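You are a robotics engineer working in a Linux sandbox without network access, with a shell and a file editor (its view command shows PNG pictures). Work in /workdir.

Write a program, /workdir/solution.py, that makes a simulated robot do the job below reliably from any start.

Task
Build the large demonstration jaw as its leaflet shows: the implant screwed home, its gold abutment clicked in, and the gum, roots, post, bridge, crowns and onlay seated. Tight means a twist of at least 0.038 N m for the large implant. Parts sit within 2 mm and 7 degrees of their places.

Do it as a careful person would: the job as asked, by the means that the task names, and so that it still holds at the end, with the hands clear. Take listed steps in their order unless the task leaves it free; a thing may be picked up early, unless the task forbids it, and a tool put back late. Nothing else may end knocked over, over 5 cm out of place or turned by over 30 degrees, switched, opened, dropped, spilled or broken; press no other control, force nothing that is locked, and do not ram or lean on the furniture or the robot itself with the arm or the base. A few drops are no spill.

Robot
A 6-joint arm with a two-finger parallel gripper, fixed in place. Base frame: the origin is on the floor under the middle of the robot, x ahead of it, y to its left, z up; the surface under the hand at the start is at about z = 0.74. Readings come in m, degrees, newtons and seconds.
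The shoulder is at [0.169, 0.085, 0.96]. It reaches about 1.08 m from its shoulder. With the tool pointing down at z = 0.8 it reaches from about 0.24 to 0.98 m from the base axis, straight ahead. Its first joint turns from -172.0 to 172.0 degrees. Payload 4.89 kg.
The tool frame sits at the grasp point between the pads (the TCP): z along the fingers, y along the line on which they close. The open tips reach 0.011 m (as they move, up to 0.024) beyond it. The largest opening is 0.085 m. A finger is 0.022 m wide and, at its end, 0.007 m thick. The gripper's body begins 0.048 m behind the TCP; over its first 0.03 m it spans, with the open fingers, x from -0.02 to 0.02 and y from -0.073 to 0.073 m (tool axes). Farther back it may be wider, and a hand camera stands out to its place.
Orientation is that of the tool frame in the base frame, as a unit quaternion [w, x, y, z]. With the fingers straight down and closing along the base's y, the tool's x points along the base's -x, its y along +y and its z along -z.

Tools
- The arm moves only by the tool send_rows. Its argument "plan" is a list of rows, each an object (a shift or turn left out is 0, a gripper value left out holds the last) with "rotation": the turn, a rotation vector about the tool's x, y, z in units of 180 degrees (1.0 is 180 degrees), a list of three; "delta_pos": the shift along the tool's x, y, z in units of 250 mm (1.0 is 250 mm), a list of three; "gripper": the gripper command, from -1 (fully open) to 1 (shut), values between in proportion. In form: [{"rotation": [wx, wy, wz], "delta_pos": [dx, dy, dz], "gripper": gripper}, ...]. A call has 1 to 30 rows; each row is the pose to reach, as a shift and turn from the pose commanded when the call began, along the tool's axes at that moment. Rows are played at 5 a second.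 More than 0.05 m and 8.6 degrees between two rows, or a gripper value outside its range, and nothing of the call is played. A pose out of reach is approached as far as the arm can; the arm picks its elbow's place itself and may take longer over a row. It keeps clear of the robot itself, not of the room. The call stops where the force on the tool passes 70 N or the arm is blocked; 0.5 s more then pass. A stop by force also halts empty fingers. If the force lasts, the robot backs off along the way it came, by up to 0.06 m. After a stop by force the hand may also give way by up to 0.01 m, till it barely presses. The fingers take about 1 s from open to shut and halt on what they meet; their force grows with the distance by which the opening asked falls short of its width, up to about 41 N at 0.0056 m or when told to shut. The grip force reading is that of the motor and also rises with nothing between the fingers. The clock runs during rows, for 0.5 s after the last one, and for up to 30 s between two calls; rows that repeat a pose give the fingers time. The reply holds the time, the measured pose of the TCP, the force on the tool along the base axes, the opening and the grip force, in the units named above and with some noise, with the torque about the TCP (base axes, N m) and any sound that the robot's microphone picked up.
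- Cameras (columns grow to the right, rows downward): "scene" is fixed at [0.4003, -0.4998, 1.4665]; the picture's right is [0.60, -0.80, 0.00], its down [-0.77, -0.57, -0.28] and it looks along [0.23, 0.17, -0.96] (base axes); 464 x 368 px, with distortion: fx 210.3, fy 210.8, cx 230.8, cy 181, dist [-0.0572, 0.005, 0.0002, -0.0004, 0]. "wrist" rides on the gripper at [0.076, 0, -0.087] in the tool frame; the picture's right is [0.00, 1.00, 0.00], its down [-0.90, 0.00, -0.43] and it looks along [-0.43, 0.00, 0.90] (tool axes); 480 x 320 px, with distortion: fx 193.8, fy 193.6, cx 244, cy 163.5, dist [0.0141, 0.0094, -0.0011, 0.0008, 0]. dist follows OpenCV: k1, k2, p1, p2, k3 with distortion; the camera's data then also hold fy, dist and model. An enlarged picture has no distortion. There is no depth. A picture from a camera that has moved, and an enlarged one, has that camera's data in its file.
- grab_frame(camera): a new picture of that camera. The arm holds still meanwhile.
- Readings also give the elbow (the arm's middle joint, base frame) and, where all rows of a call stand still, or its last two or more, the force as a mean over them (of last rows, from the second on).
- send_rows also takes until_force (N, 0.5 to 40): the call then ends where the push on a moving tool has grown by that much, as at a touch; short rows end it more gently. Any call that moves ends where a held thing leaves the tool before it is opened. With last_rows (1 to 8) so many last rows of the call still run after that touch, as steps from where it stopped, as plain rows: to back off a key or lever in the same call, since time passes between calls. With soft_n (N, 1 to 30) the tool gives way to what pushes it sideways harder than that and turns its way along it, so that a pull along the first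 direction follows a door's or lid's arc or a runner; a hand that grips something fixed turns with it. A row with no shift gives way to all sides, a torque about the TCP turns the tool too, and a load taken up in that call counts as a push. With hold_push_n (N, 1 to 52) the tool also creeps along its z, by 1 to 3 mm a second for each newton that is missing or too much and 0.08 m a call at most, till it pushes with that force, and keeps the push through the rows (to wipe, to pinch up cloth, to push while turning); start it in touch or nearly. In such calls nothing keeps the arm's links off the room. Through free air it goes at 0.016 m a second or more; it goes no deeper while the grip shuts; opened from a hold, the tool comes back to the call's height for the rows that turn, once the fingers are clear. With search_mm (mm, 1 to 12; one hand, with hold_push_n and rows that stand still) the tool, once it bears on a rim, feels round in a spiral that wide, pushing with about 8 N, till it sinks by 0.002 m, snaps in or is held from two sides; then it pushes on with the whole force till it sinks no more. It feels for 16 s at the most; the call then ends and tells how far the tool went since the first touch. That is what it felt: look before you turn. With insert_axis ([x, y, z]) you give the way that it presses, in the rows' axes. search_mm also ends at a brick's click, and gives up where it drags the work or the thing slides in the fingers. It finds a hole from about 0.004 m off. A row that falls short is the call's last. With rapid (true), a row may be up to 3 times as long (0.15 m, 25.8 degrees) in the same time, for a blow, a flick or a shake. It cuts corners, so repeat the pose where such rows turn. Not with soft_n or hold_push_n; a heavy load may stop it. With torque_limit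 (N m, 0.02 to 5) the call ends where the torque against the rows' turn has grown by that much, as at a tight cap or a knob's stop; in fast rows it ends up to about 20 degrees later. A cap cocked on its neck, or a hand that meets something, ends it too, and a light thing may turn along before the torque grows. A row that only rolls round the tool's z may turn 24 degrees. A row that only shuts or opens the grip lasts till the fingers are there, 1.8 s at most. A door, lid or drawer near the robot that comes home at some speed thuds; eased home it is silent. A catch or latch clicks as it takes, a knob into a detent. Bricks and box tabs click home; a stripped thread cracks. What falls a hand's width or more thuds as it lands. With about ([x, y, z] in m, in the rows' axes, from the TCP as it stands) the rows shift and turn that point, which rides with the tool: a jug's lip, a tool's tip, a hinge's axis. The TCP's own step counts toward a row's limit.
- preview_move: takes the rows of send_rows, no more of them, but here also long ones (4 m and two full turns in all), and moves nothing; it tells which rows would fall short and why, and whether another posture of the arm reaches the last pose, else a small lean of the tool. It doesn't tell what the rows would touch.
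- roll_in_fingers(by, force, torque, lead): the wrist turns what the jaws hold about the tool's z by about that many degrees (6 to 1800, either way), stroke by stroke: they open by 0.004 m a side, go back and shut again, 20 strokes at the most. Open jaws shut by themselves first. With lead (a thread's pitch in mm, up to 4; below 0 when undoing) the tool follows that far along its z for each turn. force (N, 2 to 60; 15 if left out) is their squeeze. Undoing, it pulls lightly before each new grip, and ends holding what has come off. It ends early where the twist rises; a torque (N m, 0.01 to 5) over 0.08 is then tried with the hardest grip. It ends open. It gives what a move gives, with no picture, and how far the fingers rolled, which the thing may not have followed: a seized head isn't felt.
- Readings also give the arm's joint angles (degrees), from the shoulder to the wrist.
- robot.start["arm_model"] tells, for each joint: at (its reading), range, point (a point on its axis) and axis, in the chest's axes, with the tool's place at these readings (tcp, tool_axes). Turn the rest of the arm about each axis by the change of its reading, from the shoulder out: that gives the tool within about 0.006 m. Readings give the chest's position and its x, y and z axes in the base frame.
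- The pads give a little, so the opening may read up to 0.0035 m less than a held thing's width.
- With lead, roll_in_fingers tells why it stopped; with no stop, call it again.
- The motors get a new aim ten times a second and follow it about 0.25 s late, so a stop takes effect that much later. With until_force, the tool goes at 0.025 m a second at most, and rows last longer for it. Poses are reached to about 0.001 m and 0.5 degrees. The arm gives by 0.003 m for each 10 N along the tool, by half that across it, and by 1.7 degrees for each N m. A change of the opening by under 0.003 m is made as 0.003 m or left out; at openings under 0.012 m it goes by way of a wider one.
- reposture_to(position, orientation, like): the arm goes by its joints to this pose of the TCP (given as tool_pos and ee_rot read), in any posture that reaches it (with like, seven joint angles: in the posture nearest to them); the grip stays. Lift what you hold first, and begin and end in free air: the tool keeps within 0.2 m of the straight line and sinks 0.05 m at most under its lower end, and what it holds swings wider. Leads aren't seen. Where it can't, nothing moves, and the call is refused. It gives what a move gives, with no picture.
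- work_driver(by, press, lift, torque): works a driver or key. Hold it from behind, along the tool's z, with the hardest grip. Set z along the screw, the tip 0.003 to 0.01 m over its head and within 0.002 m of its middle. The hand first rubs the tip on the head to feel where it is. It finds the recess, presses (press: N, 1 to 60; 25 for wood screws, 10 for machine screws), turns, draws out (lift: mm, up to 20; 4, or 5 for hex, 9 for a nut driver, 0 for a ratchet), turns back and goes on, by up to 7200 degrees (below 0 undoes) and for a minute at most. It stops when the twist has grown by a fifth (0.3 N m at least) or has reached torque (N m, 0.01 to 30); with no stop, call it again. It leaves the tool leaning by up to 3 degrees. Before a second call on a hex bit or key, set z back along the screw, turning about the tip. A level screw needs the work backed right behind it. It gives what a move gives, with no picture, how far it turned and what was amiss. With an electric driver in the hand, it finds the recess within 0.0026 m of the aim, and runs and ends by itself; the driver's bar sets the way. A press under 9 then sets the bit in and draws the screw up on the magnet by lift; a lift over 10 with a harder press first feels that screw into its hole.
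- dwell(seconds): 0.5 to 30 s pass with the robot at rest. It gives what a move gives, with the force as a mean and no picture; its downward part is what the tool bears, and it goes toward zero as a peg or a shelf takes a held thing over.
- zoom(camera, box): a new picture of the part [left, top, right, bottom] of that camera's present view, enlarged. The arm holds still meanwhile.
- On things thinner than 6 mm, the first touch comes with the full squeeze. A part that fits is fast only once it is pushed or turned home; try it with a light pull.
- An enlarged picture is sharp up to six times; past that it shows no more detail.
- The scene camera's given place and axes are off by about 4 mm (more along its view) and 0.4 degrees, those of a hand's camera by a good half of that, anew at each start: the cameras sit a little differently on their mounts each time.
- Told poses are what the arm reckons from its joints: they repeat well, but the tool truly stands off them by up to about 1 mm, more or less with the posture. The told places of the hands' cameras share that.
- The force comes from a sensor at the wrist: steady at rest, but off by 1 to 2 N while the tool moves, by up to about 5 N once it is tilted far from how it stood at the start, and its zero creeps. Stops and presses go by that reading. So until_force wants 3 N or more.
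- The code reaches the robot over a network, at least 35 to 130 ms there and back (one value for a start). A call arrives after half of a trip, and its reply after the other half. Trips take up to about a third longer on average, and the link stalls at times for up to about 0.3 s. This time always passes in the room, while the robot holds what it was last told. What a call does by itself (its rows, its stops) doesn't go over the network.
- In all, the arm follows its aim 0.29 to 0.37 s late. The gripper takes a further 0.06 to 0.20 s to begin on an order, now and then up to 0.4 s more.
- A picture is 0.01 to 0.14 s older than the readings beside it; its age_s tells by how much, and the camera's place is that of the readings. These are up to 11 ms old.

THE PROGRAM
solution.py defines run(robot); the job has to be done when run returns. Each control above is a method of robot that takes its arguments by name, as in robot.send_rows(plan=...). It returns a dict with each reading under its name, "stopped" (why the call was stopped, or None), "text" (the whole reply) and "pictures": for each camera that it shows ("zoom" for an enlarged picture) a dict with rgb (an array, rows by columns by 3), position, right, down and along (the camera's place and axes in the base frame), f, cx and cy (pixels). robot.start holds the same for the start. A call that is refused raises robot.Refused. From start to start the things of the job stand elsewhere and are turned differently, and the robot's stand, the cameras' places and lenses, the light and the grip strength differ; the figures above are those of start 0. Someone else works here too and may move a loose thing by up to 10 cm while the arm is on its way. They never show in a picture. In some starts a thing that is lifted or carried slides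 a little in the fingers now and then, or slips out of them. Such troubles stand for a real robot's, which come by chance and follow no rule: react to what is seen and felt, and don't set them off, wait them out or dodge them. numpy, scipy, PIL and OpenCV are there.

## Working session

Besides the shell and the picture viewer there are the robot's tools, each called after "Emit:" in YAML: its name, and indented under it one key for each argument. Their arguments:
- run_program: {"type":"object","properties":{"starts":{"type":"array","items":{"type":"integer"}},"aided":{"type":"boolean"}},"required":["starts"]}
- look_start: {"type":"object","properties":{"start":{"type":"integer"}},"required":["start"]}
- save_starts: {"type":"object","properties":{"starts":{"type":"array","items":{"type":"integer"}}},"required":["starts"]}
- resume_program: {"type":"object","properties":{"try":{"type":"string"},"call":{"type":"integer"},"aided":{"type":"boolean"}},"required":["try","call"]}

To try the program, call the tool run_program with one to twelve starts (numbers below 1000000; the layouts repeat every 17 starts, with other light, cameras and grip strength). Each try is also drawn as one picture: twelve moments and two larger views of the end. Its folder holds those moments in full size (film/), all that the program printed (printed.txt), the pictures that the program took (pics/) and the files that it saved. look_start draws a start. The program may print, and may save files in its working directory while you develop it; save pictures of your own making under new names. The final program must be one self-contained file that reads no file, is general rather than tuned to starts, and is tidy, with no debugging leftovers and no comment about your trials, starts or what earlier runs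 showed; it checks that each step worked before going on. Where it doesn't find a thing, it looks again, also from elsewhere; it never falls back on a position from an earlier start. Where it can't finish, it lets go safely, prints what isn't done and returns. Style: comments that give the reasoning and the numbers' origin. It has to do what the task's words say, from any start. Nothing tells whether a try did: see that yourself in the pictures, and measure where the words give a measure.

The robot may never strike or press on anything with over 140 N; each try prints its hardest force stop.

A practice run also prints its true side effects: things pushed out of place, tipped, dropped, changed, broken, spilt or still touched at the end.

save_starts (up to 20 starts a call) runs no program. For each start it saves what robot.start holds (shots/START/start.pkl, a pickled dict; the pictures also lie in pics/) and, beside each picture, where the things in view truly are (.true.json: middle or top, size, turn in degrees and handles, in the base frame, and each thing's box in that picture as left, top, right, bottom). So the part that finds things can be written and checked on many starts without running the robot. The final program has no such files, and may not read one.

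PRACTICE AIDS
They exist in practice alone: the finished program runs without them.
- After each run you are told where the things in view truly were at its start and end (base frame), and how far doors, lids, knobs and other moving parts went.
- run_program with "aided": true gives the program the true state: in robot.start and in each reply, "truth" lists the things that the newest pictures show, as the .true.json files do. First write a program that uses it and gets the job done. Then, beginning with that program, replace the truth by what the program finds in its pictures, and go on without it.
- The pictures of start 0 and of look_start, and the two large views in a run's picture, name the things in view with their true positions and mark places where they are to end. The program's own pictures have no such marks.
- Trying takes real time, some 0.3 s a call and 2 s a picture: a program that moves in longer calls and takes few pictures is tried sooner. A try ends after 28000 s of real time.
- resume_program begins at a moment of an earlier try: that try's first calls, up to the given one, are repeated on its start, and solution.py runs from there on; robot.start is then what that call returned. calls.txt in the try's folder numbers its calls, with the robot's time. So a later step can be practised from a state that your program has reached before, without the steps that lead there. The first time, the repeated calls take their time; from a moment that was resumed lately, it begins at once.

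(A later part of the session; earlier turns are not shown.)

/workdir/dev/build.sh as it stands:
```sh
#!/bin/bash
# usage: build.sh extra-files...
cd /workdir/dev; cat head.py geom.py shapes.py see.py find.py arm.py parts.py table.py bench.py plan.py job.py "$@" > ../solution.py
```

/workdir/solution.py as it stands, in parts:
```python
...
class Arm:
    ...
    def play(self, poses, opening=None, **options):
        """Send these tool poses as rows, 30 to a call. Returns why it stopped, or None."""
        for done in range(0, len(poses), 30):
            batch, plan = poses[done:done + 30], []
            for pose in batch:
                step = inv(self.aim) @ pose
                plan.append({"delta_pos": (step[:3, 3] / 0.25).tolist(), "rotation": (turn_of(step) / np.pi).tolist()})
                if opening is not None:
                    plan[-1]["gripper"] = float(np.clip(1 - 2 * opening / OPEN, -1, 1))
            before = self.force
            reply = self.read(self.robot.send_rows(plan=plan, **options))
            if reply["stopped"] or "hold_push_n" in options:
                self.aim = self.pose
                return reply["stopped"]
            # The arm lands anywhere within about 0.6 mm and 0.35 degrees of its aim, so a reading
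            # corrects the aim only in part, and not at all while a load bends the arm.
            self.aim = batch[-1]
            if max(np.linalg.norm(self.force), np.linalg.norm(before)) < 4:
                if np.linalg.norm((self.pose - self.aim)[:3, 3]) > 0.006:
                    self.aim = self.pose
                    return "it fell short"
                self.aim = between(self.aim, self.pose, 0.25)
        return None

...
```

Emit:
run_program:
  starts: [76,77,78,81,82,84,85,86,87,88]

```text
start 76: the program ran to its end; ended at 859 s after 484 calls; force stops 0; side effects: none; picture: runs/032_start76/film.png
truly, at the start (base frame, m): demonstration jaw block middle [0.692, -0.503, 0.769], turned -88.0 degrees; gum strip middle [0.785, -0.475, 0.745], turned -90.0 degrees; hollow canine root middle [0.615, -0.424, 0.763], turned -117.0 degrees; premolar root middle [0.501, -0.359, 0.769], turned 138.0 degrees; molar root middle [0.767, -0.341, 0.769], turned 177.0 degrees; drilled molar middle [0.678, -0.34, 0.769], turned -163.0 degrees; core post middle [0.57, -0.358, 0.776], turned -90.0 degrees; molar onlay middle [0.57, -0.639, 0.779], turned -90.0 degrees; large bridge middle [0.546, -0.192, 0.753], turned -162.0 degrees; large pointed crown middle [0.508, -0.519, 0.756], turned -79.0 degrees; large implant crown middle [0.773, -0.643, 0.753], turned 95.0 degrees; blue mailer right front ear middle [0.543, -0.016, 0.741], turned to -0.0 degrees (shut 90.0, open 0.0); blue mailer right inner wall middle [0.63, -0.087, 0.741], turned to 0.0 degrees (shut 90.0, open 0.0); blue mailer right wall top middle [0.63, -0.055, 0.741], turned to 0.0 degrees (shut 90.0, open 0.0); blue mailer right outer wall middle [0.63, -0.023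, 0.741], turned to -0.0 degrees (shut 90.0, open 0.0); blue mailer front wall middle [0.542, 0.09, 0.741], turned to 0.0 degrees (shut 90.0, open 0.0)
truly, at the end (base frame, m): demonstration jaw block middle [0.692, -0.504, 0.769], turned -88.0 degrees; gum strip middle [0.692, -0.504, 0.797], turned -88.0 degrees; hollow canine root middle [0.689, -0.433, 0.784], turned 92.0 degrees; molar onlay middle [0.694, -0.573, 0.823], turned -89.0 degrees; large bridge middle [0.692, -0.513, 0.82], turned -87.0 degrees; large pointed crown middle [0.689, -0.433, 0.822], turned -87.0 degrees; large implant crown middle [0.69, -0.457, 0.821], turned -88.0 degrees; large implant middle [0.69, -0.457, 0.786], turned 94.0 degrees; root rack middle [0.57, -0.475, 0.758], turned -90.0 degrees; address label middle [0.772, -0.145, 0.815], turned -90.0 degrees; label feeder middle [0.806, -0.145, 0.777], turned -90.0 degrees; blue mailer right inner wall middle [0.63, -0.087, 0.741], turned to 0.0 degrees (shut 90.0, open 0.0); demonstration jaw leaflet middle [1.024, -0.4, 0.873], turned -82.0 degrees; blue mailer right wall top middle [0.63, -0.055, 0.741], turned to 0.0 degrees (shut 90.0, open 0.0)
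truly, parts that move: blue mailer right front ear turns from 90 (shut) to 0 (open) degrees: -0 at the start, -0 to -0 on the way, -0 at the end; blue mailer right inner wall turns from 90 (shut) to 0 (open) degrees: 0 at the start, 0 to 0 on the way, 0 at the end; blue mailer right wall top turns from 90 (shut) to 0 (open) degrees: 0 at the start, 0 to 0 on the way, 0 at the end; blue mailer right outer wall turns from 90 (shut) to 0 (open) degrees: -0 at the start, -0 to -0 on the way, -0 at the end; blue mailer front wall turns from 90 (shut) to 0 (open) degrees: 0 at the start, 0 to 0 on the way, 0 at the end; blue mailer right back ear turns from 90 (shut) to 0 (open) degrees: 0 at the start, 0 to 0 on the way, 0 at the end; blue mailer right lid wing turns from 90 (shut) to 0 (open) degrees: 0 at the start, 0 to 0 on the way, 0 at the end; blue mailer tuck flap turns from 90 (shut) to 0 (open) degrees: -0 at the start, -0 to -0 on the way, -0 at the end
The jaw is built.

start 77: the program ran to its end; ended at 562 s after 328 calls; force stops 0; side effects: none; picture: runs/032_start77/film.png
truly, at the start (base frame, m): demonstration jaw block middle [0.673, -0.387, 0.769], turned -84.0 degrees; gum strip middle [0.793, -0.359, 0.745], turned -89.0 degrees; hollow canine root middle [0.688, -0.068, 0.763], turned 10.0 degrees; premolar root middle [0.749, -0.569, 0.769], turned -50.0 degrees; molar root middle [0.511, -0.337, 0.769], turned 167.0 degrees; drilled molar middle [0.517, -0.137, 0.769], turned 143.0 degrees; core post middle [0.57, -0.258, 0.776], turned -90.0 degrees; molar onlay middle [0.57, -0.539, 0.779], turned -90.0 degrees; large bridge middle [0.663, -0.216, 0.753], turned -159.0 degrees; large pointed crown middle [0.847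, -0.507, 0.756], turned -15.0 degrees; large implant crown middle [0.801, -0.539, 0.753], turned 162.0 degrees; large implant middle [0.761, -0.162, 0.747], turned 141.0 degrees; implant abutment middle [0.57, -0.446, 0.779], turned -90.0 degrees
truly, at the end (base frame, m): demonstration jaw block middle [0.673, -0.387, 0.769], turned -84.0 degrees; gum strip middle [0.793, -0.359, 0.745], turned -89.0 degrees; hollow canine root middle [0.688, -0.068, 0.763], turned 10.0 degrees; premolar root middle [0.749, -0.569, 0.769], turned -50.0 degrees; molar root middle [0.511, -0.337, 0.769], turned 167.0 degrees; drilled molar middle [0.517, -0.137, 0.769], turned 143.0 degrees; molar onlay middle [0.57, -0.539, 0.779], turned -90.0 degrees; large bridge middle [0.663, -0.216, 0.753], turned -159.0 degrees; large pointed crown middle [0.847, -0.507, 0.756], turned -15.0 degrees; large implant crown middle [0.801, -0.539, 0.753], turned 162.0 degrees; large implant middle [0.762, -0.162, 0.747], turned 141.0 degrees; demonstration jaw leaflet middle [0.99, -0.352, 0.873], turned -94.0 degrees
truly, parts that move: blue mailer right front ear turns from 90 (shut) to 0 (open) degrees: -0 at the start, -0 to -0 on the way, -0 at the end; blue mailer right wall top turns from 90 (shut) to 0 (open) degrees: 0 at the start, 0 to 0 on the way, 0 at the end; blue mailer right outer wall turns from 90 (shut) to 0 (open) degrees: -0 at the start, -0 to -0 on the way, -0 at the end; blue mailer right inner wall turns from 90 (shut) to 0 (open) degrees: 0 at the start, 0 to 0 on the way, 0 at the end; blue mailer right lid wing turns from 90 (shut) to 0 (open) degrees: 0 at the start, 0 to 0 on the way, 0 at the end; blue mailer front wall turns from 90 (shut) to 0 (open) degrees: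 0 at the start, 0 to 0 on the way, 0 at the end; blue mailer lid turns from 90 (shut) to 0 (open) degrees: -0 at the start, -0 to -0 on the way, -0 at the end; blue mailer right back ear turns from 90 (shut) to 0 (open) degrees: 0 at the start, 0 to 0 on the way, 0 at the end
implant: the rack has moved
implant: the implant is not where it was thought to be
implant: the implant is not where it was thought to be
implant: the implant is not where it was thought to be
implant: the implant is not where it was thought to be
implant: the implant is not where it was thought to be
implant: it was not found
Stopped: the implant could not be seated. Not done: implant, gum, canine root, premolar root, molar root, drilled molar, post, abutment, bridge, pointed crown, implant crown, onlay

start 78: the program ran to its end; ended at 830 s after 482 calls; force stops 0; side effects: none; picture: runs/032_start78/film.png
truly, at the start (base frame, m): demonstration jaw block middle [0.609, -0.464, 0.769], turned -88.0 degrees; gum strip middle [0.714, -0.502, 0.745], turned -84.0 degrees; hollow canine root middle [0.609, -0.319, 0.763], turned -25.0 degrees; premolar root middle [0.636, -0.627, 0.769], turned -73.0 degrees; molar root middle [0.8, -0.445, 0.769], turned -11.0 degrees; drilled molar middle [0.442, -0.357, 0.769], turned 60.0 degrees; core post middle [0.51, -0.385, 0.776], turned -89.0 degrees; molar onlay middle [0.514, -0.666, 0.779], turned -89.0 degrees; large bridge middle [0.574, -0.215, 0.753], turned 44.0 degrees; large pointed crown middle [0.58, -0.64, 0.756], turned 135.0 degrees; large implant crown middle [0.713, -0.659, 0.753], turned -9.0 degrees; large implant middle [0.446, -0.6, 0.747], turned 131.0 degrees; implant abutment middle [0.513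, -0.573, 0.779], turned -89.0 degrees; blue mailer right front ear middle [0.493, -0.016, 0.741], turned to -0.0 degrees (shut 90.0, open 0.0); blue mailer right wall top middle [0.58, -0.055, 0.741], turned to 0.0 degrees (shut 90.0, open 0.0); blue mailer right outer wall middle [0.58, -0.023, 0.741], turned to -0.0 degrees (shut 90.0, open 0.0)
truly, at the end (base frame, m): demonstration jaw block middle [0.609, -0.463, 0.769], turned -88.0 degrees; gum strip middle [0.609, -0.463, 0.797], turned -88.0 degrees; drilled molar middle [0.611, -0.531, 0.79], turned -88.0 degrees; molar onlay middle [0.611, -0.531, 0.823], turned -89.0 degrees; large bridge middle [0.609, -0.473, 0.82], turned -87.0 degrees; large pointed crown middle [0.605, -0.392, 0.822], turned -86.0 degrees; large implant crown middle [0.607, -0.417, 0.821], turned -88.0 degrees; large implant middle [0.607, -0.417, 0.786], turned 98.0 degrees; root rack middle [0.512, -0.502, 0.758], turned -89.0 degrees; address label middle [0.722, -0.145, 0.815], turned -90.0 degrees; label feeder middle [0.756, -0.145, 0.777], turned -90.0 degrees; blue mailer right inner wall middle [0.58, -0.087, 0.741], turned to 0.0 degrees (shut 90.0, open 0.0); blue mailer right wall top middle [0.58, -0.055, 0.741], turned to 0.0 degrees (shut 90.0, open 0.0); blue mailer right outer wall middle [0.58, -0.023, 0.741], turned to -0.0 degrees (shut 90.0, open 0.0); blue mailer right front ear middle [0.493, -0.016, 0.741], turned to -0.0 degrees (shut 90.0, open 0.0); blue mailer right back ear middle [0.667, -0.016, 0.741], turned to 0.0 degrees (shut 90.0, open 0.0)
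truly, parts that move: blue mailer right front ear turns from 90 (shut) to 0 (open) degrees: -0 at the start, -0 to -0 on the way, -0 at the end; blue mailer right wall top turns from 90 (shut) to 0 (open) degrees: 0 at the start, 0 to 0 on the way, 0 at the end; blue mailer right outer wall turns from 90 (shut) to 0 (open) degrees: -0 at the start, -0 to -0 on the way, -0 at the end; blue mailer right inner wall turns from 90 (shut) to 0 (open) degrees: 0 at the start, 0 to 0 on the way, 0 at the end; blue mailer right back ear turns from 90 (shut) to 0 (open) degrees: 0 at the start, 0 to 0 on the way, 0 at the end; blue mailer right lid wing turns from 90 (shut) to 0 (open) degrees: 0 at the start, 0 to 0 on the way, 0 at the end
The jaw is built.

start 81: the program ran to its end; ended at 926 s after 528 calls; force stops 0; side effects: none; picture: runs/032_start81/film.png
truly, at the start (base frame, m): demonstration jaw block middle [0.536, -0.466, 0.769], turned -96.0 degrees; gum strip middle [0.653, -0.483, 0.745], turned -92.0 degrees; hollow canine root middle [0.358, -0.399, 0.763], turned 112.0 degrees; premolar root middle [0.357, -0.556, 0.769], turned -8.0 degrees; molar root middle [0.477, -0.281, 0.769], turned -169.0 degrees; drilled molar middle [0.653, -0.319, 0.769], turned 46.0 degrees; core post middle [0.42, -0.358, 0.776], turned -90.0 degrees; molar onlay middle [0.42, -0.639, 0.779], turned -90.0 degrees; large bridge middle [0.476, -0.221, 0.753], turned 11.0 degrees; large pointed crown middle [0.356, -0.644, 0.756], turned 103.0 degrees; large implant crown middle [0.714, -0.42, 0.753], turned 176.0 degrees; large implant middle [0.63, -0.262, 0.747], turned 22.0 degrees; implant abutment middle [0.42, -0.546, 0.779], turned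 -90.0 degrees
truly, at the end (base frame, m): demonstration jaw block middle [0.536, -0.466, 0.769], turned -96.0 degrees; gum strip middle [0.536, -0.466, 0.797], turned -96.0 degrees; hollow canine root middle [0.543, -0.396, 0.784], turned -96.0 degrees; molar onlay middle [0.529, -0.534, 0.823], turned -98.0 degrees; large bridge middle [0.535, -0.475, 0.82], turned -95.0 degrees; large pointed crown middle [0.543, -0.396, 0.822], turned -95.0 degrees; large implant crown middle [0.541, -0.42, 0.821], turned -95.0 degrees; large implant middle [0.54, -0.42, 0.786], turned 87.0 degrees; root rack middle [0.42, -0.475, 0.758], turned -90.0 degrees; address label middle [0.622, -0.145, 0.815], turned -90.0 degrees; label feeder middle [0.656, -0.145, 0.777], turned -90.0 degrees; blue mailer right inner wall middle [0.48, -0.087, 0.741], turned to 0.0 degrees (shut 90.0, open 0.0); demonstration jaw leaflet middle [0.864, -0.378, 0.873], turned -85.0 degrees; blue mailer right wall top middle [0.48, -0.055, 0.741], turned to 0.0 degrees (shut 90.0, open 0.0); blue mailer right outer wall middle [0.48, -0.023, 0.741], turned to -0.0 degrees (shut 90.0, open 0.0); blue mailer right front ear middle [0.393, -0.016, 0.741], turned to -0.0 degrees (shut 90.0, open 0.0)
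truly, parts that move: blue mailer right outer wall turns from 90 (shut) to 0 (open) degrees: -0 at the start, -0 to -0 on the way, -0 at the end; blue mailer right wall top turns from 90 (shut) to 0 (open) degrees: 0 at the start, 0 to 0 on the way, 0 at the end; blue mailer right front ear turns from 90 (shut) to 0 (open) degrees: -0 at the start, -0 to -0 on the way, -0 at the end; blue mailer right inner wall turns from 90 (shut) to 0 (open) degrees: 0 at the start, 0 to 0 on the way, 0 at the end; blue mailer right back ear turns from 90 (shut) to 0 (open) degrees: 0 at the start, 0 to 0 on the way, 0 at the end; blue mailer right lid wing turns from 90 (shut) to 0 (open) degrees: 0 at the start, 0 to 0 on the way, 0 at the end; blue mailer tuck flap turns from 90 (shut) to 0 (open) degrees: -0 at the start, -0 to -0 on the way, -0 at the end
premolar root: it slipped out of the fingers
The jaw is built.

start 82: the program ran to its end; ended at 876 s after 531 calls; force stops 0; side effects: none; picture: runs/032_start82/film.png
truly, at the start (base frame, m): demonstration jaw block middle [0.559, -0.38, 0.769], turned -93.0 degrees; gum strip middle [0.651, -0.386, 0.745], turned -86.0 degrees; hollow canine root middle [0.713, -0.499, 0.763], turned 32.0 degrees; premolar root middle [0.421, -0.332, 0.769], turned -66.0 degrees; molar root middle [0.404, -0.564, 0.769], turned 38.0 degrees; drilled molar middle [0.409, -0.412, 0.769], turned 179.0 degrees; core post middle [0.47, -0.308, 0.776], turned -90.0 degrees; molar onlay middle [0.47, -0.589, 0.779], turned -90.0 degrees; large bridge middle [0.666, -0.219, 0.753], turned 166.0 degrees; large pointed crown middle [0.785, -0.423, 0.756], turned 21.0 degrees; large implant crown middle [0.648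, -0.542, 0.753], turned -21.0 degrees; large implant middle [0.758, -0.291, 0.747], turned 89.0 degrees; address label middle [0.672, -0.095, 0.815], turned -90.0 degrees; blue mailer right inner wall middle [0.53, -0.037, 0.741], turned to 0.0 degrees (shut 90.0, open 0.0); blue mailer right wall top middle [0.53, -0.005, 0.741], turned to 0.0 degrees (shut 90.0, open 0.0); label feeder middle [0.706, -0.095, 0.777], turned -90.0 degrees
truly, at the end (base frame, m): demonstration jaw block middle [0.559, -0.38, 0.769], turned -93.0 degrees; gum strip middle [0.559, -0.381, 0.797], turned -93.0 degrees; molar onlay middle [0.556, -0.449, 0.823], turned -94.0 degrees; large bridge middle [0.559, -0.39, 0.82], turned -92.0 degrees; large pointed crown middle [0.563, -0.31, 0.822], turned -93.0 degrees; large implant crown middle [0.562, -0.334, 0.821], turned -93.0 degrees; large implant middle [0.561, -0.334, 0.786], turned 90.0 degrees; root rack middle [0.47, -0.425, 0.758], turned -90.0 degrees; address label middle [0.672, -0.095, 0.815], turned -90.0 degrees; label feeder middle [0.706, -0.095, 0.777], turned -90.0 degrees; blue mailer right inner wall middle [0.53, -0.037, 0.741], turned to 0.0 degrees (shut 90.0, open 0.0); blue mailer right front ear middle [0.443, 0.034, 0.741], turned to -0.0 degrees (shut 90.0, open 0.0); demonstration jaw leaflet middle [0.921, -0.328, 0.873], turned -92.0 degrees
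truly, parts that move: blue mailer right inner wall turns from 90 (shut) to 0 (open) degrees: 0 at the start, 0 to 0 on the way, 0 at the end; blue mailer right wall top turns from 90 (shut) to 0 (open) degrees: 0 at the start, 0 to 0 on the way, 0 at the end; blue mailer right front ear turns from 90 (shut) to 0 (open) degrees: -0 at the start, -0 to -0 on the way, -0 at the end; blue mailer front wall turns from 90 (shut) to 0 (open) degrees: 0 at the start, 0 to 0 on the way, 0 at the end; blue mailer right outer wall turns from 90 (shut) to 0 (open) degrees: -0 at the start, -0 to -0 on the way, -0 at the end; blue mailer right back ear turns from 90 (shut) to 0 (open) degrees: 0 at the start, 0 to 0 on the way, 0 at the end; blue mailer back wall turns from 90 (shut) to 0 (open) degrees: -0 at the start, -0 to -0 on the way, -0 at the end; blue mailer right lid wing turns from 90 (shut) to 0 (open) degrees: 0 at the start, 0 to 0 on the way, 0 at the end
bridge: the fingers met something beside the bridge
The jaw is built.

start 84: the program ran to its end; ended at 910 s after 504 calls; force stops 0; side effects: none; picture: runs/032_start84/film.png
truly, at the start (base frame, m): demonstration jaw block middle [0.685, -0.475, 0.769], turned -90.0 degrees; gum strip middle [0.798, -0.467, 0.745], turned -82.0 degrees; hollow canine root middle [0.624, -0.617, 0.763], turned 124.0 degrees; premolar root middle [0.506, -0.654, 0.769], turned 55.0 degrees; molar root middle [0.678, -0.285, 0.769], turned 3.0 degrees; drilled molar middle [0.711, -0.635, 0.769], turned -120.0 degrees; core post middle [0.57, -0.358, 0.776], turned -90.0 degrees; molar onlay middle [0.569, -0.64, 0.779], turned -90.0 degrees; large bridge middle [0.761, -0.294, 0.753],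 turned 84.0 degrees; large pointed crown middle [0.778, -0.616, 0.756], turned 47.0 degrees; large implant crown middle [0.506, -0.603, 0.753], turned 68.0 degrees; large implant middle [0.617, -0.359, 0.747], turned 89.0 degrees; implant abutment middle [0.57, -0.546, 0.779], turned -90.0 degrees; address label middle [0.772, -0.145, 0.815], turned -90.0 degrees; blue mailer right inner wall middle [0.63, -0.087, 0.741], turned to 0.0 degrees (shut 90.0, open 0.0); root rack middle [0.57, -0.475, 0.758], turned -90.0 degrees
truly, at the end (base frame, m): demonstration jaw block middle [0.685, -0.475, 0.769], turned -90.0 degrees; gum strip middle [0.685, -0.475, 0.797], turned -90.0 degrees; hollow canine root middle [0.684, -0.405, 0.784], turned -89.0 degrees; molar onlay middle [0.685, -0.544, 0.823], turned -92.0 degrees; large bridge middle [0.685, -0.485, 0.82], turned -89.0 degrees; large pointed crown middle [0.684, -0.405, 0.822], turned -89.0 degrees; large implant crown middle [0.685, -0.429, 0.821], turned -90.0 degrees; large implant middle [0.685, -0.429, 0.786], turned 79.0 degrees; root rack middle [0.57, -0.476, 0.758], turned -90.0 degrees; label feeder middle [0.806, -0.145, 0.777], turned -90.0 degrees; demonstration jaw leaflet middle [1.017, -0.46, 0.873], turned -102.0 degrees
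truly, parts that move: blue mailer right inner wall turns from 90 (shut) to 0 (open) degrees: 0 at the start, 0 to 0 on the way, 0 at the end; blue mailer right front ear turns from 90 (shut) to 0 (open) degrees: -0 at the start, -0 to -0 on the way, -0 at the end; blue mailer right outer wall turns from 90 (shut) to 0 (open) degrees: -0 at the start, -0 to -0 on the way, -0 at the end; blue mailer right wall top turns from 90 (shut) to 0 (open) degrees: 0 at the start, 0 to 0 on the way, 0 at the end; blue mailer right back ear turns from 90 (shut) to 0 (open) degrees: 0 at the start, 0 to 0 on the way, 0 at the end; blue mailer right lid wing turns from 90 (shut) to 0 (open) degrees: 0 at the start, 0 to 0 on the way, 0 at the end
The jaw is built.

start 85: the program ran to its end; ended at 1081 s after 588 calls; force stops 0; side effects: none; picture: runs/032_start85/film.png
truly, at the start (base frame, m): demonstration jaw block middle [0.522, -0.601, 0.769], turned -92.0 degrees; gum strip middle [0.613, -0.592, 0.745], turned -87.0 degrees; hollow canine root middle [0.58, -0.458, 0.763], turned -16.0 degrees; premolar root middle [0.69, -0.775, 0.769], turned 6.0 degrees; molar root middle [0.728, -0.555, 0.769], turned 118.0 degrees; drilled molar middle [0.506, -0.79, 0.769], turned -71.0 degrees; molar onlay middle [0.417, -0.739, 0.779], turned -91.0 degrees; large bridge middle [0.59, -0.385, 0.753], turned 136.0 degrees; large pointed crown middle [0.344, -0.424, 0.756], turned 177.0 degrees; large implant crown middle [0.561, -0.765, 0.753], turned 100.0 degrees; large implant middle [0.348, -0.487, 0.747], turned -14.0 degrees; implant abutment middle [0.418, -0.645, 0.779], turned -91.0 degrees
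truly, at the end (base frame, m): demonstration jaw block middle [0.522, -0.601, 0.769], turned -91.0 degrees; gum strip middle [0.522, -0.601, 0.797], turned -92.0 degrees; hollow canine root middle [0.524, -0.531, 0.784], turned -91.0 degrees; molar onlay middle [0.52, -0.67, 0.823], turned -93.0 degrees; large bridge middle [0.522, -0.611, 0.82], turned -91.0 degrees; large pointed crown middle [0.524, -0.531, 0.822], turned -91.0 degrees; large implant crown middle [0.524, -0.555, 0.821], turned -92.0 degrees; large implant middle [0.523, -0.555, 0.786], turned 80.0 degrees; root rack middle [0.419, -0.575, 0.758], turned -91.0 degrees; address label middle [0.622, -0.245, 0.815], turned -90.0 degrees; label feeder middle [0.656, -0.245, 0.777], turned -90.0 degrees; demonstration jaw leaflet middle [0.865, -0.523, 0.873], turned -89.0 degrees
truly, parts that move: blue mailer right front ear turns from 90 (shut) to 0 (open) degrees: -0 at the start, -0 to -0 on the way, -0 at the end; blue mailer right wall top turns from 90 (shut) to 0 (open) degrees: 0 at the start, 0 to 0 on the way, 0 at the end; blue mailer right inner wall turns from 90 (shut) to 0 (open) degrees: 0 at the start, 0 to 0 on the way, 0 at the end; blue mailer right outer wall turns from 90 (shut) to 0 (open) degrees: -0 at the start, -0 to -0 on the way, -0 at the end; blue mailer right back ear turns from 90 (shut) to 0 (open) degrees: 0 at the start, 0 to 0 on the way, 0 at the end; blue mailer right lid wing turns from 90 (shut) to 0 (open) degrees: 0 at the start, 0 to 0 on the way, 0 at the end; blue mailer front wall turns from 90 (shut) to 0 (open) degrees: 0 at the start, 0 to 0 on the way, 0 at the end; blue mailer tuck flap turns from 90 (shut) to 0 (open) degrees: -0 at the start,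 -0 to -0 on the way, -0 at the end
implant: the arm was stopped on its way (stopped in row 5: the held thing left the tool; the commanded pose is now the measured one)
The jaw is built.

start 86: the program ran to its end; ended at 1134 s after 615 calls; force stops 0; side effects: none; picture: runs/032_start86/film.png
truly, at the start (base frame, m): demonstration jaw block middle [0.622, -0.375, 0.769], turned -86.0 degrees; gum strip middle [0.728, -0.429, 0.745], turned -91.0 degrees; hollow canine root middle [0.498, -0.189, 0.763], turned 23.0 degrees; premolar root middle [0.457, -0.476, 0.769], turned -151.0 degrees; molar root middle [0.461, -0.275, 0.769], turned 153.0 degrees; drilled molar middle [0.748, -0.189, 0.769], turned 82.0 degrees; core post middle [0.52, -0.308, 0.776], turned -90.0 degrees; molar onlay middle [0.52, -0.589, 0.779], turned -90.0 degrees; large bridge middle [0.578, -0.156, 0.753], turned -67.0 degrees; large pointed crown middle [0.457, -0.393, 0.756], turned -59.0 degrees; large implant crown middle [0.635, -0.59, 0.753], turned 47.0 degrees; large implant middle [0.76, -0.275, 0.747], turned 92.0 degrees; implant abutment middle [0.52, -0.496, 0.779], turned -90.0 degrees; root rack middle [0.52, -0.425, 0.758], turned -90.0 degrees; blue mailer right inner wall middle [0.58, -0.037, 0.741], turned to 0.0 degrees (shut 90.0, open 0.0); address label middle [0.722, -0.095, 0.815], turned -90.0 degrees
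truly, at the end (base frame, m): demonstration jaw block middle [0.622, -0.373, 0.769], turned -86.0 degrees; gum strip middle [0.622, -0.373, 0.797], turned -86.0 degrees; hollow canine root middle [0.617, -0.304, 0.784], turned 94.0 degrees; molar onlay middle [0.627, -0.441, 0.823], turned -87.0 degrees; large bridge middle [0.623, -0.383, 0.82], turned -86.0 degrees; large pointed crown middle [0.617, -0.303, 0.822], turned -85.0 degrees; large implant crown middle [0.619, -0.327, 0.821], turned -86.0 degrees; large implant middle [0.619, -0.327, 0.786], turned 97.0 degrees; root rack middle [0.52, -0.425, 0.758], turned -90.0 degrees; address label middle [0.722, -0.095, 0.815], turned -90.0 degrees; label feeder middle [0.756, -0.095, 0.777], turned -90.0 degrees; blue mailer right inner wall middle [0.58, -0.037, 0.741], turned to 0.0 degrees (shut 90.0, open 0.0); blue mailer right wall top middle [0.58, -0.005, 0.741], turned to 0.0 degrees (shut 90.0, open 0.0); blue mailer right outer wall middle [0.58, 0.027, 0.741], turned to -0.0 degrees (shut 90.0, open 0.0); blue mailer right front ear middle [0.493, 0.034, 0.741], turned to -0.0 degrees (shut 90.0, open 0.0); blue mailer right back ear middle [0.667, 0.034, 0.741], turned to 0.0 degrees (shut 90.0, open 0.0)
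truly, parts that move: blue mailer right inner wall turns from 90 (shut) to 0 (open) degrees: 0 at the start, 0 to 0 on the way, 0 at the end; blue mailer right front ear turns from 90 (shut) to 0 (open) degrees: -0 at the start, -0 to -0 on the way, -0 at the end; blue mailer front wall turns from 90 (shut) to 0 (open) degrees: 0 at the start, 0 to 0 on the way, 0 at the end; blue mailer right outer wall turns from 90 (shut) to 0 (open) degrees: -0 at the start, -0 to -0 on the way, -0 at the end; blue mailer right wall top turns from 90 (shut) to 0 (open) degrees: 0 at the start, 0 to 0 on the way, 0 at the end; blue mailer right back ear turns from 90 (shut) to 0 (open) degrees: 0 at the start, 0 to 0 on the way, 0 at the end; blue mailer right lid wing turns from 90 (shut) to 0 (open) degrees: 0 at the start, 0 to 0 on the way, 0 at the end; blue mailer lid turns from 90 (shut) to 0 (open) degrees: -0 at the start, -0 to -0 on the way, -0 at the end
drilled molar: the arm was stopped on its way (stopped in row 8: the held thing left the tool; the commanded pose is now the measured one)
bridge: the fingers did not close on the bridge
The jaw is built.

start 87: the program ran to its end; ended at 977 s after 540 calls; force stops 0; side effects: none; picture: runs/032_start87/film.png
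truly, at the start (base frame, m): demonstration jaw block middle [0.33, 0.675, 0.769], turned -49.0 degrees; gum strip middle [0.401, 0.764, 0.745], turned -42.0 degrees; hollow canine root middle [0.217, 0.771, 0.763], turned -131.0 degrees; premolar root middle [0.554, 0.69, 0.769], turned 92.0 degrees; molar root middle [0.254, 0.902, 0.769], turned -119.0 degrees; drilled molar middle [0.331, 0.896, 0.769], turned -163.0 degrees; core post middle [0.161, 0.716, 0.776], turned -45.0 degrees; molar onlay middle [0.36, 0.517, 0.779], turned -45.0 degrees; large bridge middle [0.089, 0.857, 0.753], turned 115.0 degrees; large pointed crown middle [0.206, 0.585, 0.756], turned -41.0 degrees; large implant crown middle [0.499, 0.781, 0.753], turned -17.0 degrees; large implant middle [0.438, 0.746, 0.753], turned 152.0 degrees; implant abutment middle [0.294, 0.583, 0.779], turned -45.0 degrees; root rack middle [0.244, 0.633, 0.758], turned -45.0 degrees
truly, at the end (base frame, m): demonstration jaw block middle [0.33, 0.675, 0.769], turned -49.0 degrees; gum strip middle [0.33, 0.675, 0.797], turned -49.0 degrees; drilled molar middle [0.375, 0.623, 0.79], turned -50.0 degrees; molar onlay middle [0.376, 0.623, 0.823], turned -50.0 degrees; large bridge middle [0.336, 0.667, 0.82], turned -48.0 degrees; large pointed crown middle [0.284, 0.728, 0.822], turned -48.0 degrees; large implant crown middle [0.3, 0.709, 0.821], turned -48.0 degrees; large implant middle [0.299, 0.709, 0.786], turned 68.0 degrees; root rack middle [0.244, 0.633, 0.758], turned -45.0 degrees; address label middle [0.153, 1.009, 0.815], turned -45.0 degrees; demonstration jaw leaflet middle [0.494, 0.99, 0.873], turned -47.0 degrees; label feeder middle [0.177, 1.033, 0.777], turned -45.0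 degrees; blue mailer right inner wall middle [0.012, 0.95, 0.741], turned to 0.0 degrees (shut 90.0, open 0.0)
truly, parts that move: blue mailer right inner wall turns from 90 (shut) to 0 (open) degrees: 0 at the start, 0 to 0 on the way, 0 at the end; blue mailer right front ear turns from 90 (shut) to 0 (open) degrees: -0 at the start, -0 to -0 on the way, -0 at the end; blue mailer right wall top turns from 90 (shut) to 0 (open) degrees: 0 at the start, 0 to 0 on the way, 0 at the end
The jaw is built.

start 88: the program ran to its end; ended at 827 s after 460 calls; force stops 1, the hardest at 70 N; side effects: none; picture: runs/032_start88/film.png
truly, at the start (base frame, m): demonstration jaw block middle [0.494, -0.52, 0.769], turned -94.0 degrees; gum strip middle [0.585, -0.525, 0.745], turned -90.0 degrees; hollow canine root middle [0.303, -0.54, 0.763], turned 174.0 degrees; premolar root middle [0.468, -0.702, 0.769], turned 140.0 degrees; molar root middle [0.304, -0.491, 0.769], turned 176.0 degrees; drilled molar middle [0.48, -0.275, 0.769], turned 10.0 degrees; core post middle [0.379, -0.404, 0.776], turned -91.0 degrees; molar onlay middle [0.371, -0.685, 0.779], turned -91.0 degrees; large bridge middle [0.544, -0.341, 0.753], turned 175.0 degrees; large pointed crown middle [0.545, -0.697, 0.756], turned 67.0 degrees; large implant crown middle [0.651, -0.625, 0.753], turned 101.0 degrees; large implant middle [0.299, -0.675, 0.747], turned 67.0 degrees; implant abutment middle [0.374, -0.591, 0.779], turned -91.0 degrees; root rack middle [0.376, -0.521, 0.758], turned -91.0 degrees; address label middle [0.572, -0.195, 0.815], turned -90.0 degrees; label feeder middle [0.606, -0.195, 0.777], turned -90.0 degrees
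truly, at the end (base frame, m): demonstration jaw block middle [0.494, -0.52, 0.769], turned -94.0 degrees; gum strip middle [0.494, -0.52, 0.797], turned -93.0 degrees; hollow canine root middle [0.498, -0.45, 0.784], turned 87.0 degrees; drilled molar middle [0.489, -0.589, 0.79], turned -94.0 degrees; molar onlay middle [0.49, -0.589, 0.823], turned -95.0 degrees; large bridge middle [0.493, -0.53, 0.82], turned -93.0 degrees; large pointed crown middle [0.498, -0.45, 0.822], turned -93.0 degrees; large implant crown middle [0.497, -0.474, 0.821], turned -93.0 degrees; root rack middle [0.376, -0.521, 0.758], turned -91.0 degrees; address label middle [0.572, -0.195, 0.815], turned -90.0 degrees; label feeder middle [0.606, -0.195, 0.777], turned -90.0 degrees; blue mailer right inner wall middle [0.43, -0.137, 0.741], turned to 0.0 degrees (shut 90.0, open 0.0); demonstration jaw leaflet middle [0.819, -0.468, 0.873], turned -92.0 degrees; blue mailer right wall top middle [0.43, -0.105, 0.741], turned to 0.0 degrees (shut 90.0, open 0.0); blue mailer right outer wall middle [0.43, -0.073, 0.741], turned to -0.0 degrees (shut 90.0, open 0.0); blue mailer right back ear middle [0.517, -0.066, 0.741], turned to 0.0 degrees (shut 90.0, open 0.0)
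truly, parts that move: blue mailer right outer wall turns from 90 (shut) to 0 (open) degrees: -0 at the start, -0 to -0 on the way, -0 at the end; blue mailer right wall top turns from 90 (shut) to 0 (open) degrees: 0 at the start, 0 to 0 on the way, 0 at the end; blue mailer right front ear turns from 90 (shut) to 0 (open) degrees: -0 at the start, -0 to -0 on the way, -0 at the end; blue mailer right inner wall turns from 90 (shut) to 0 (open) degrees: 0 at the start, 0 to 0 on the way, 0 at the end; blue mailer right lid wing turns from 90 (shut) to 0 (open) degrees: 0 at the start, 0 to 0 on the way, 0 at the end; blue mailer right back ear turns from 90 (shut) to 0 (open) degrees: 0 at the start, 0 to 0 on the way, 0 at the end
The jaw is built.
```

```bash
cd /workdir; cp solution.py /workdir/dev/good_032.py.txt; mkdir -p /tmp/bak4; cp dev/*.py /tmp/bak4/; cd runs/032_start77; sed -n '52,100p' calls.txt | tr '\n' ';' | sed 's/send_rows/s/g; s/ s s/ s/g'; echo; ls pics | grep png | sed -n '25,60p' | tr '\n' ' '; grep -v "send_rows\|zoom" ../032_start88/calls.txt | head; head -c 600 ../032_start88/printed.txt
```

```text
52 96.5 s zoom;53 99.2 s;54 99.2 s zoom;55 100.9 s;56 101.0 s zoom;57 104.8 s;58 111.7 s;59 111.8 s zoom;60 113.1 s;61 117.2 s;62 119.0 s;63 123.1 s;64 124.2 s;65 129.5 s;66 129.6 s zoom;67 129.7 s zoom;68 131.0 s;69 134.1 s;70 135.8 s;71 135.8 s zoom;72 139.6 s;73 140.8 s;74 146.1 s;75 146.2 s zoom;76 148.8 s;77 152.8 s;78 154.3 s;79 155.5 s;80 156.6 s;81 159.7 s;82 159.8 s zoom;83 159.9 s zoom;84 162.0 s;85 162.0 s zoom;86 162.1 s zoom;87 164.2 s;88 164.3 s zoom;89 164.4 s zoom;90 166.5 s;91 166.5 s zoom;92 166.6 s zoom;93 168.4 s;94 168.5 s zoom;95 168.6 s zoom;96 170.7 s;97 170.8 s zoom;98 170.9 s zoom;99 173.0 s;100 173.1 s zoom;
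038_zoom.png 040_zoom.png 041_zoom.png 044_zoom.png 046_zoom.png 049_zoom.png 051_zoom.png 057_zoom.png 060_zoom.png 062_zoom.png 064_zoom.png 069_zoom.png 078_zoom.png 079_zoom.png 083_zoom.png 088_zoom.png 097_zoom.png 098_zoom.png 100_zoom.png 101_zoom.png 103_zoom.png 104_zoom.png 107_zoom.png 108_zoom.png 110_zoom.png 111_zoom.png 113_zoom.png 114_zoom.png 116_zoom.png 117_zoom.png 120_zoom.png 121_zoom.png 123_zoom.png 124_zoom.png 126_zoom.png 127_zoom.png 94 236.0 s roll_in_fingers
95 259.5 s roll_in_fingers
The jaw is built.
```

```bash
cd /workdir/dev; ./build.sh dbg.py
```

```text
(no output)
```

Emit:
run_program:
  starts: [77,88,82,86]
  aided: true

```text
start 77: the program ran to its end; ended at 1383 s after 632 calls; force stops 0; side effects: none; picture: runs/033_start77/film.png
truly, at the start (base frame, m): demonstration jaw block middle [0.673, -0.387, 0.769], turned -84.0 degrees; gum strip middle [0.793, -0.359, 0.745], turned -89.0 degrees; hollow canine root middle [0.688, -0.068, 0.763], turned 10.0 degrees; premolar root middle [0.749, -0.569, 0.769], turned -50.0 degrees; molar root middle [0.511, -0.337, 0.769], turned 167.0 degrees; drilled molar middle [0.517, -0.137, 0.769], turned 143.0 degrees; core post middle [0.57, -0.258, 0.776], turned -90.0 degrees; molar onlay middle [0.57, -0.539, 0.779], turned -90.0 degrees; large bridge middle [0.663, -0.216, 0.753], turned -159.0 degrees; large pointed crown middle [0.847, -0.507, 0.756], turned -15.0 degrees; large implant crown middle [0.801, -0.539, 0.753], turned 162.0 degrees; large implant middle [0.761, -0.162, 0.747], turned 141.0 degrees; implant abutment middle [0.57, -0.446, 0.779], turned -90.0 degrees
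truly, at the end (base frame, m): demonstration jaw block middle [0.673, -0.387, 0.769], turned -84.0 degrees; gum strip middle [0.674, -0.387, 0.797], turned -84.0 degrees; hollow canine root middle [0.666, -0.317, 0.784], turned 96.0 degrees; drilled molar middle [0.68, -0.455, 0.79], turned -85.0 degrees; molar onlay middle [0.68, -0.455, 0.823], turned -85.0 degrees; large bridge middle [0.675, -0.397, 0.82], turned -84.0 degrees; large pointed crown middle [0.666, -0.317, 0.822], turned -82.0 degrees; large implant crown middle [0.669, -0.341, 0.821], turned -84.0 degrees; root rack middle [0.571, -0.375, 0.758], turned -90.0 degrees; address label middle [0.772, -0.045, 0.815], turned -90.0 degrees; label feeder middle [0.806, -0.045, 0.777], turned -90.0 degrees; blue mailer right inner wall middle [0.63, 0.013, 0.741], turned to 0.0 degrees (shut 90.0, open 0.0); demonstration jaw leaflet middle [0.99, -0.352, 0.873], turned -94.0 degrees; blue mailer right wall top middle [0.63, 0.045, 0.741], turned to 0.0 degrees (shut 90.0, open 0.0)
truly, parts that move: blue mailer right front ear turns from 90 (shut) to 0 (open) degrees: -0 at the start, -0 to -0 on the way, -0 at the end; blue mailer right wall top turns from 90 (shut) to 0 (open) degrees: 0 at the start, 0 to 0 on the way, 0 at the end; blue mailer right outer wall turns from 90 (shut) to 0 (open) degrees: -0 at the start, -0 to -0 on the way, -0 at the end; blue mailer right inner wall turns from 90 (shut) to 0 (open) degrees: 0 at the start, 0 to 0 on the way, 0 at the end; blue mailer right lid wing turns from 90 (shut) to 0 (open) degrees: 0 at the start, 0 to 0 on the way, 0 at the end; blue mailer front wall turns from 90 (shut) to 0 (open) degrees: 0 at the start, 0 to 0 on the way, 0 at the end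; blue mailer lid turns from 90 (shut) to 0 (open) degrees: -0 at the start, -0 to -0 on the way, -0 at the end

start 88: the program ran to its end; ended at 950 s after 529 calls; force stops 0; side effects: none; picture: runs/033_start88/film.png
truly, at the start (base frame, m): demonstration jaw block middle [0.494, -0.52, 0.769], turned -94.0 degrees; gum strip middle [0.585, -0.525, 0.745], turned -90.0 degrees; hollow canine root middle [0.303, -0.54, 0.763], turned 174.0 degrees; premolar root middle [0.468, -0.702, 0.769], turned 140.0 degrees; molar root middle [0.304, -0.491, 0.769], turned 176.0 degrees; drilled molar middle [0.48, -0.275, 0.769], turned 10.0 degrees; core post middle [0.379, -0.404, 0.776], turned -91.0 degrees; molar onlay middle [0.371, -0.685, 0.779], turned -91.0 degrees; large bridge middle [0.544, -0.341, 0.753], turned 175.0 degrees; large pointed crown middle [0.545, -0.697, 0.756], turned 67.0 degrees; large implant crown middle [0.651, -0.625, 0.753], turned 101.0 degrees; large implant middle [0.299, -0.675, 0.747], turned 67.0 degrees; implant abutment middle [0.374, -0.591, 0.779], turned -91.0 degrees; root rack middle [0.376, -0.521, 0.758], turned -91.0 degrees; address label middle [0.572, -0.195, 0.815], turned -90.0 degrees; label feeder middle [0.606, -0.195, 0.777], turned -90.0 degrees
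truly, at the end (base frame, m): demonstration jaw block middle [0.494, -0.52, 0.769], turned -94.0 degrees; gum strip middle [0.494, -0.52, 0.797], turned -93.0 degrees; hollow canine root middle [0.499, -0.45, 0.784], turned 86.0 degrees; drilled molar middle [0.49, -0.588, 0.79], turned -94.0 degrees; molar onlay middle [0.49, -0.588, 0.823], turned -95.0 degrees; large bridge middle [0.493, -0.529, 0.82], turned -93.0 degrees; large pointed crown middle [0.499, -0.45, 0.822], turned -93.0 degrees; large implant crown middle [0.497, -0.474, 0.821], turned -94.0 degrees; root rack middle [0.376, -0.521, 0.758], turned -91.0 degrees; address label middle [0.572, -0.195, 0.815], turned -90.0 degrees; label feeder middle [0.606, -0.195, 0.777], turned -90.0 degrees; blue mailer right inner wall middle [0.43, -0.137, 0.741], turned to 0.0 degrees (shut 90.0, open 0.0); demonstration jaw leaflet middle [0.819, -0.468, 0.873], turned -92.0 degrees; blue mailer right wall top middle [0.43, -0.105, 0.741], turned to 0.0 degrees (shut 90.0, open 0.0); blue mailer right outer wall middle [0.43, -0.073, 0.741], turned to -0.0 degrees (shut 90.0, open 0.0); blue mailer right back ear middle [0.517, -0.066, 0.741], turned to 0.0 degrees (shut 90.0, open 0.0)
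truly, parts that move: blue mailer right outer wall turns from 90 (shut) to 0 (open) degrees: -0 at the start, -0 to -0 on the way, -0 at the end; blue mailer right wall top turns from 90 (shut) to 0 (open) degrees: 0 at the start, 0 to 0 on the way, 0 at the end; blue mailer right front ear turns from 90 (shut) to 0 (open) degrees: -0 at the start, -0 to -0 on the way, -0 at the end; blue mailer right inner wall turns from 90 (shut) to 0 (open) degrees: 0 at the start, 0 to 0 on the way, 0 at the end; blue mailer right lid wing turns from 90 (shut) to 0 (open) degrees: 0 at the start, 0 to 0 on the way, 0 at the end; blue mailer front wall turns from 90 (shut) to 0 (open) degrees: 0 at the start, 0 to 0 on the way, 0 at the end; blue mailer right back ear turns from 90 (shut) to 0 (open) degrees: 0 at the start, 0 to 0 on the way, 0 at the end; blue mailer tuck flap turns from 90 (shut) to 0 (open) degrees: -0 at the start, -0 to -0 on the way, -0 at the end

start 82: the program ran to its end; ended at 808 s after 479 calls; force stops 0; side effects: none; picture: runs/033_start82/film.png
truly, at the start (base frame, m): demonstration jaw block middle [0.559, -0.38, 0.769], turned -93.0 degrees; gum strip middle [0.651, -0.386, 0.745], turned -86.0 degrees; hollow canine root middle [0.713, -0.499, 0.763], turned 32.0 degrees; premolar root middle [0.421, -0.332, 0.769], turned -66.0 degrees; molar root middle [0.404, -0.564, 0.769], turned 38.0 degrees; drilled molar middle [0.409, -0.412, 0.769], turned 179.0 degrees; core post middle [0.47, -0.308, 0.776], turned -90.0 degrees; molar onlay middle [0.47, -0.589, 0.779], turned -90.0 degrees; large bridge middle [0.666, -0.219, 0.753], turned 166.0 degrees; large pointed crown middle [0.785, -0.423, 0.756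], turned 21.0 degrees; large implant crown middle [0.648, -0.542, 0.753], turned -21.0 degrees; large implant middle [0.758, -0.291, 0.747], turned 89.0 degrees; address label middle [0.672, -0.095, 0.815], turned -90.0 degrees; blue mailer right inner wall middle [0.53, -0.037, 0.741], turned to 0.0 degrees (shut 90.0, open 0.0); blue mailer right wall top middle [0.53, -0.005, 0.741], turned to 0.0 degrees (shut 90.0, open 0.0); label feeder middle [0.706, -0.095, 0.777], turned -90.0 degrees
truly, at the end (base frame, m): demonstration jaw block middle [0.559, -0.38, 0.769], turned -93.0 degrees; gum strip middle [0.559, -0.38, 0.797], turned -93.0 degrees; hollow canine root middle [0.562, -0.31, 0.784], turned -93.0 degrees; molar onlay middle [0.555, -0.449, 0.823], turned -94.0 degrees; large bridge middle [0.558, -0.39, 0.82], turned -92.0 degrees; large pointed crown middle [0.563, -0.31, 0.822], turned -92.0 degrees; large implant crown middle [0.562, -0.334, 0.821], turned -93.0 degrees; large implant middle [0.561, -0.334, 0.786], turned 92.0 degrees; root rack middle [0.47, -0.425, 0.758], turned -90.0 degrees; address label middle [0.672, -0.095, 0.815], turned -90.0 degrees; label feeder middle [0.706, -0.095, 0.777], turned -90.0 degrees; blue mailer right inner wall middle [0.53, -0.037, 0.741], turned to 0.0 degrees (shut 90.0, open 0.0); blue mailer right front ear middle [0.443, 0.034, 0.741], turned to -0.0 degrees (shut 90.0, open 0.0); demonstration jaw leaflet middle [0.921, -0.328, 0.873], turned -92.0 degrees
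truly, parts that move: blue mailer right inner wall turns from 90 (shut) to 0 (open) degrees: 0 at the start, 0 to 0 on the way, 0 at the end; blue mailer right wall top turns from 90 (shut) to 0 (open) degrees: 0 at the start, 0 to 0 on the way, 0 at the end; blue mailer right front ear turns from 90 (shut) to 0 (open) degrees: -0 at the start, -0 to -0 on the way, -0 at the end; blue mailer front wall turns from 90 (shut) to 0 (open) degrees: 0 at the start, 0 to 0 on the way, 0 at the end; blue mailer right outer wall turns from 90 (shut) to 0 (open) degrees: -0 at the start, -0 to -0 on the way, -0 at the end; blue mailer right back ear turns from 90 (shut) to 0 (open) degrees: 0 at the start, 0 to 0 on the way, 0 at the end; blue mailer back wall turns from 90 (shut) to 0 (open) degrees: -0 at the start, -0 to -0 on the way, -0 at the end; blue mailer right lid wing turns from 90 (shut) to 0 (open) degrees: 0 at the start, 0 to 0 on the way, 0 at the end

start 86: the program ran to its end; ended at 772 s after 436 calls; force stops 0; side effects: none; picture: runs/033_start86/film.png
truly, at the start (base frame, m): demonstration jaw block middle [0.622, -0.375, 0.769], turned -86.0 degrees; gum strip middle [0.728, -0.429, 0.745], turned -91.0 degrees; hollow canine root middle [0.498, -0.189, 0.763], turned 23.0 degrees; premolar root middle [0.457, -0.476, 0.769], turned -151.0 degrees; molar root middle [0.461, -0.275, 0.769], turned 153.0 degrees; drilled molar middle [0.748, -0.189, 0.769], turned 82.0 degrees; core post middle [0.52, -0.308, 0.776], turned -90.0 degrees; molar onlay middle [0.52, -0.589, 0.779], turned -90.0 degrees; large bridge middle [0.578, -0.156, 0.753], turned -67.0 degrees; large pointed crown middle [0.457, -0.393, 0.756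], turned -59.0 degrees; large implant crown middle [0.635, -0.59, 0.753], turned 47.0 degrees; large implant middle [0.76, -0.275, 0.747], turned 92.0 degrees; implant abutment middle [0.52, -0.496, 0.779], turned -90.0 degrees; root rack middle [0.52, -0.425, 0.758], turned -90.0 degrees; blue mailer right inner wall middle [0.58, -0.037, 0.741], turned to 0.0 degrees (shut 90.0, open 0.0); address label middle [0.722, -0.095, 0.815], turned -90.0 degrees
truly, at the end (base frame, m): demonstration jaw block middle [0.622, -0.375, 0.769], turned -86.0 degrees; gum strip middle [0.622, -0.375, 0.797], turned -85.0 degrees; hollow canine root middle [0.617, -0.306, 0.784], turned -85.0 degrees; molar onlay middle [0.627, -0.443, 0.823], turned -87.0 degrees; large bridge middle [0.623, -0.385, 0.82], turned -85.0 degrees; large pointed crown middle [0.617, -0.305, 0.822], turned -85.0 degrees; large implant crown middle [0.619, -0.329, 0.821], turned -86.0 degrees; large implant middle [0.618, -0.329, 0.786], turned 96.0 degrees; root rack middle [0.52, -0.425, 0.758], turned -90.0 degrees; address label middle [0.722, -0.095, 0.815], turned -90.0 degrees; label feeder middle [0.756, -0.095, 0.777], turned -90.0 degrees; blue mailer right inner wall middle [0.58, -0.037, 0.741], turned to 0.0 degrees (shut 90.0, open 0.0); blue mailer right wall top middle [0.58, -0.005, 0.741], turned to 0.0 degrees (shut 90.0, open 0.0); blue mailer right outer wall middle [0.58, 0.027, 0.741], turned to -0.0 degrees (shut 90.0, open 0.0); blue mailer right front ear middle [0.493, 0.034, 0.741], turned to -0.0 degrees (shut 90.0, open 0.0); blue mailer right back ear middle [0.667, 0.034, 0.741], turned to 0.0 degrees (shut 90.0, open 0.0)
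truly, parts that move: blue mailer right inner wall turns from 90 (shut) to 0 (open) degrees: 0 at the start, 0 to 0 on the way, 0 at the end; blue mailer right front ear turns from 90 (shut) to 0 (open) degrees: -0 at the start, -0 to -0 on the way, -0 at the end; blue mailer front wall turns from 90 (shut) to 0 (open) degrees: 0 at the start, 0 to 0 on the way, 0 at the end; blue mailer right outer wall turns from 90 (shut) to 0 (open) degrees: -0 at the start, -0 to -0 on the way, -0 at the end; blue mailer right wall top turns from 90 (shut) to 0 (open) degrees: 0 at the start, 0 to 0 on the way, 0 at the end; blue mailer right back ear turns from 90 (shut) to 0 (open) degrees: 0 at the start, 0 to 0 on the way, 0 at the end; blue mailer right lid wing turns from 90 (shut) to 0 (open) degrees: 0 at the start, 0 to 0 on the way, 0 at the end; blue mailer lid turns from 90 (shut) to 0 (open) degrees: -0 at the start, -0 to -0 on the way, -0 at the end
```

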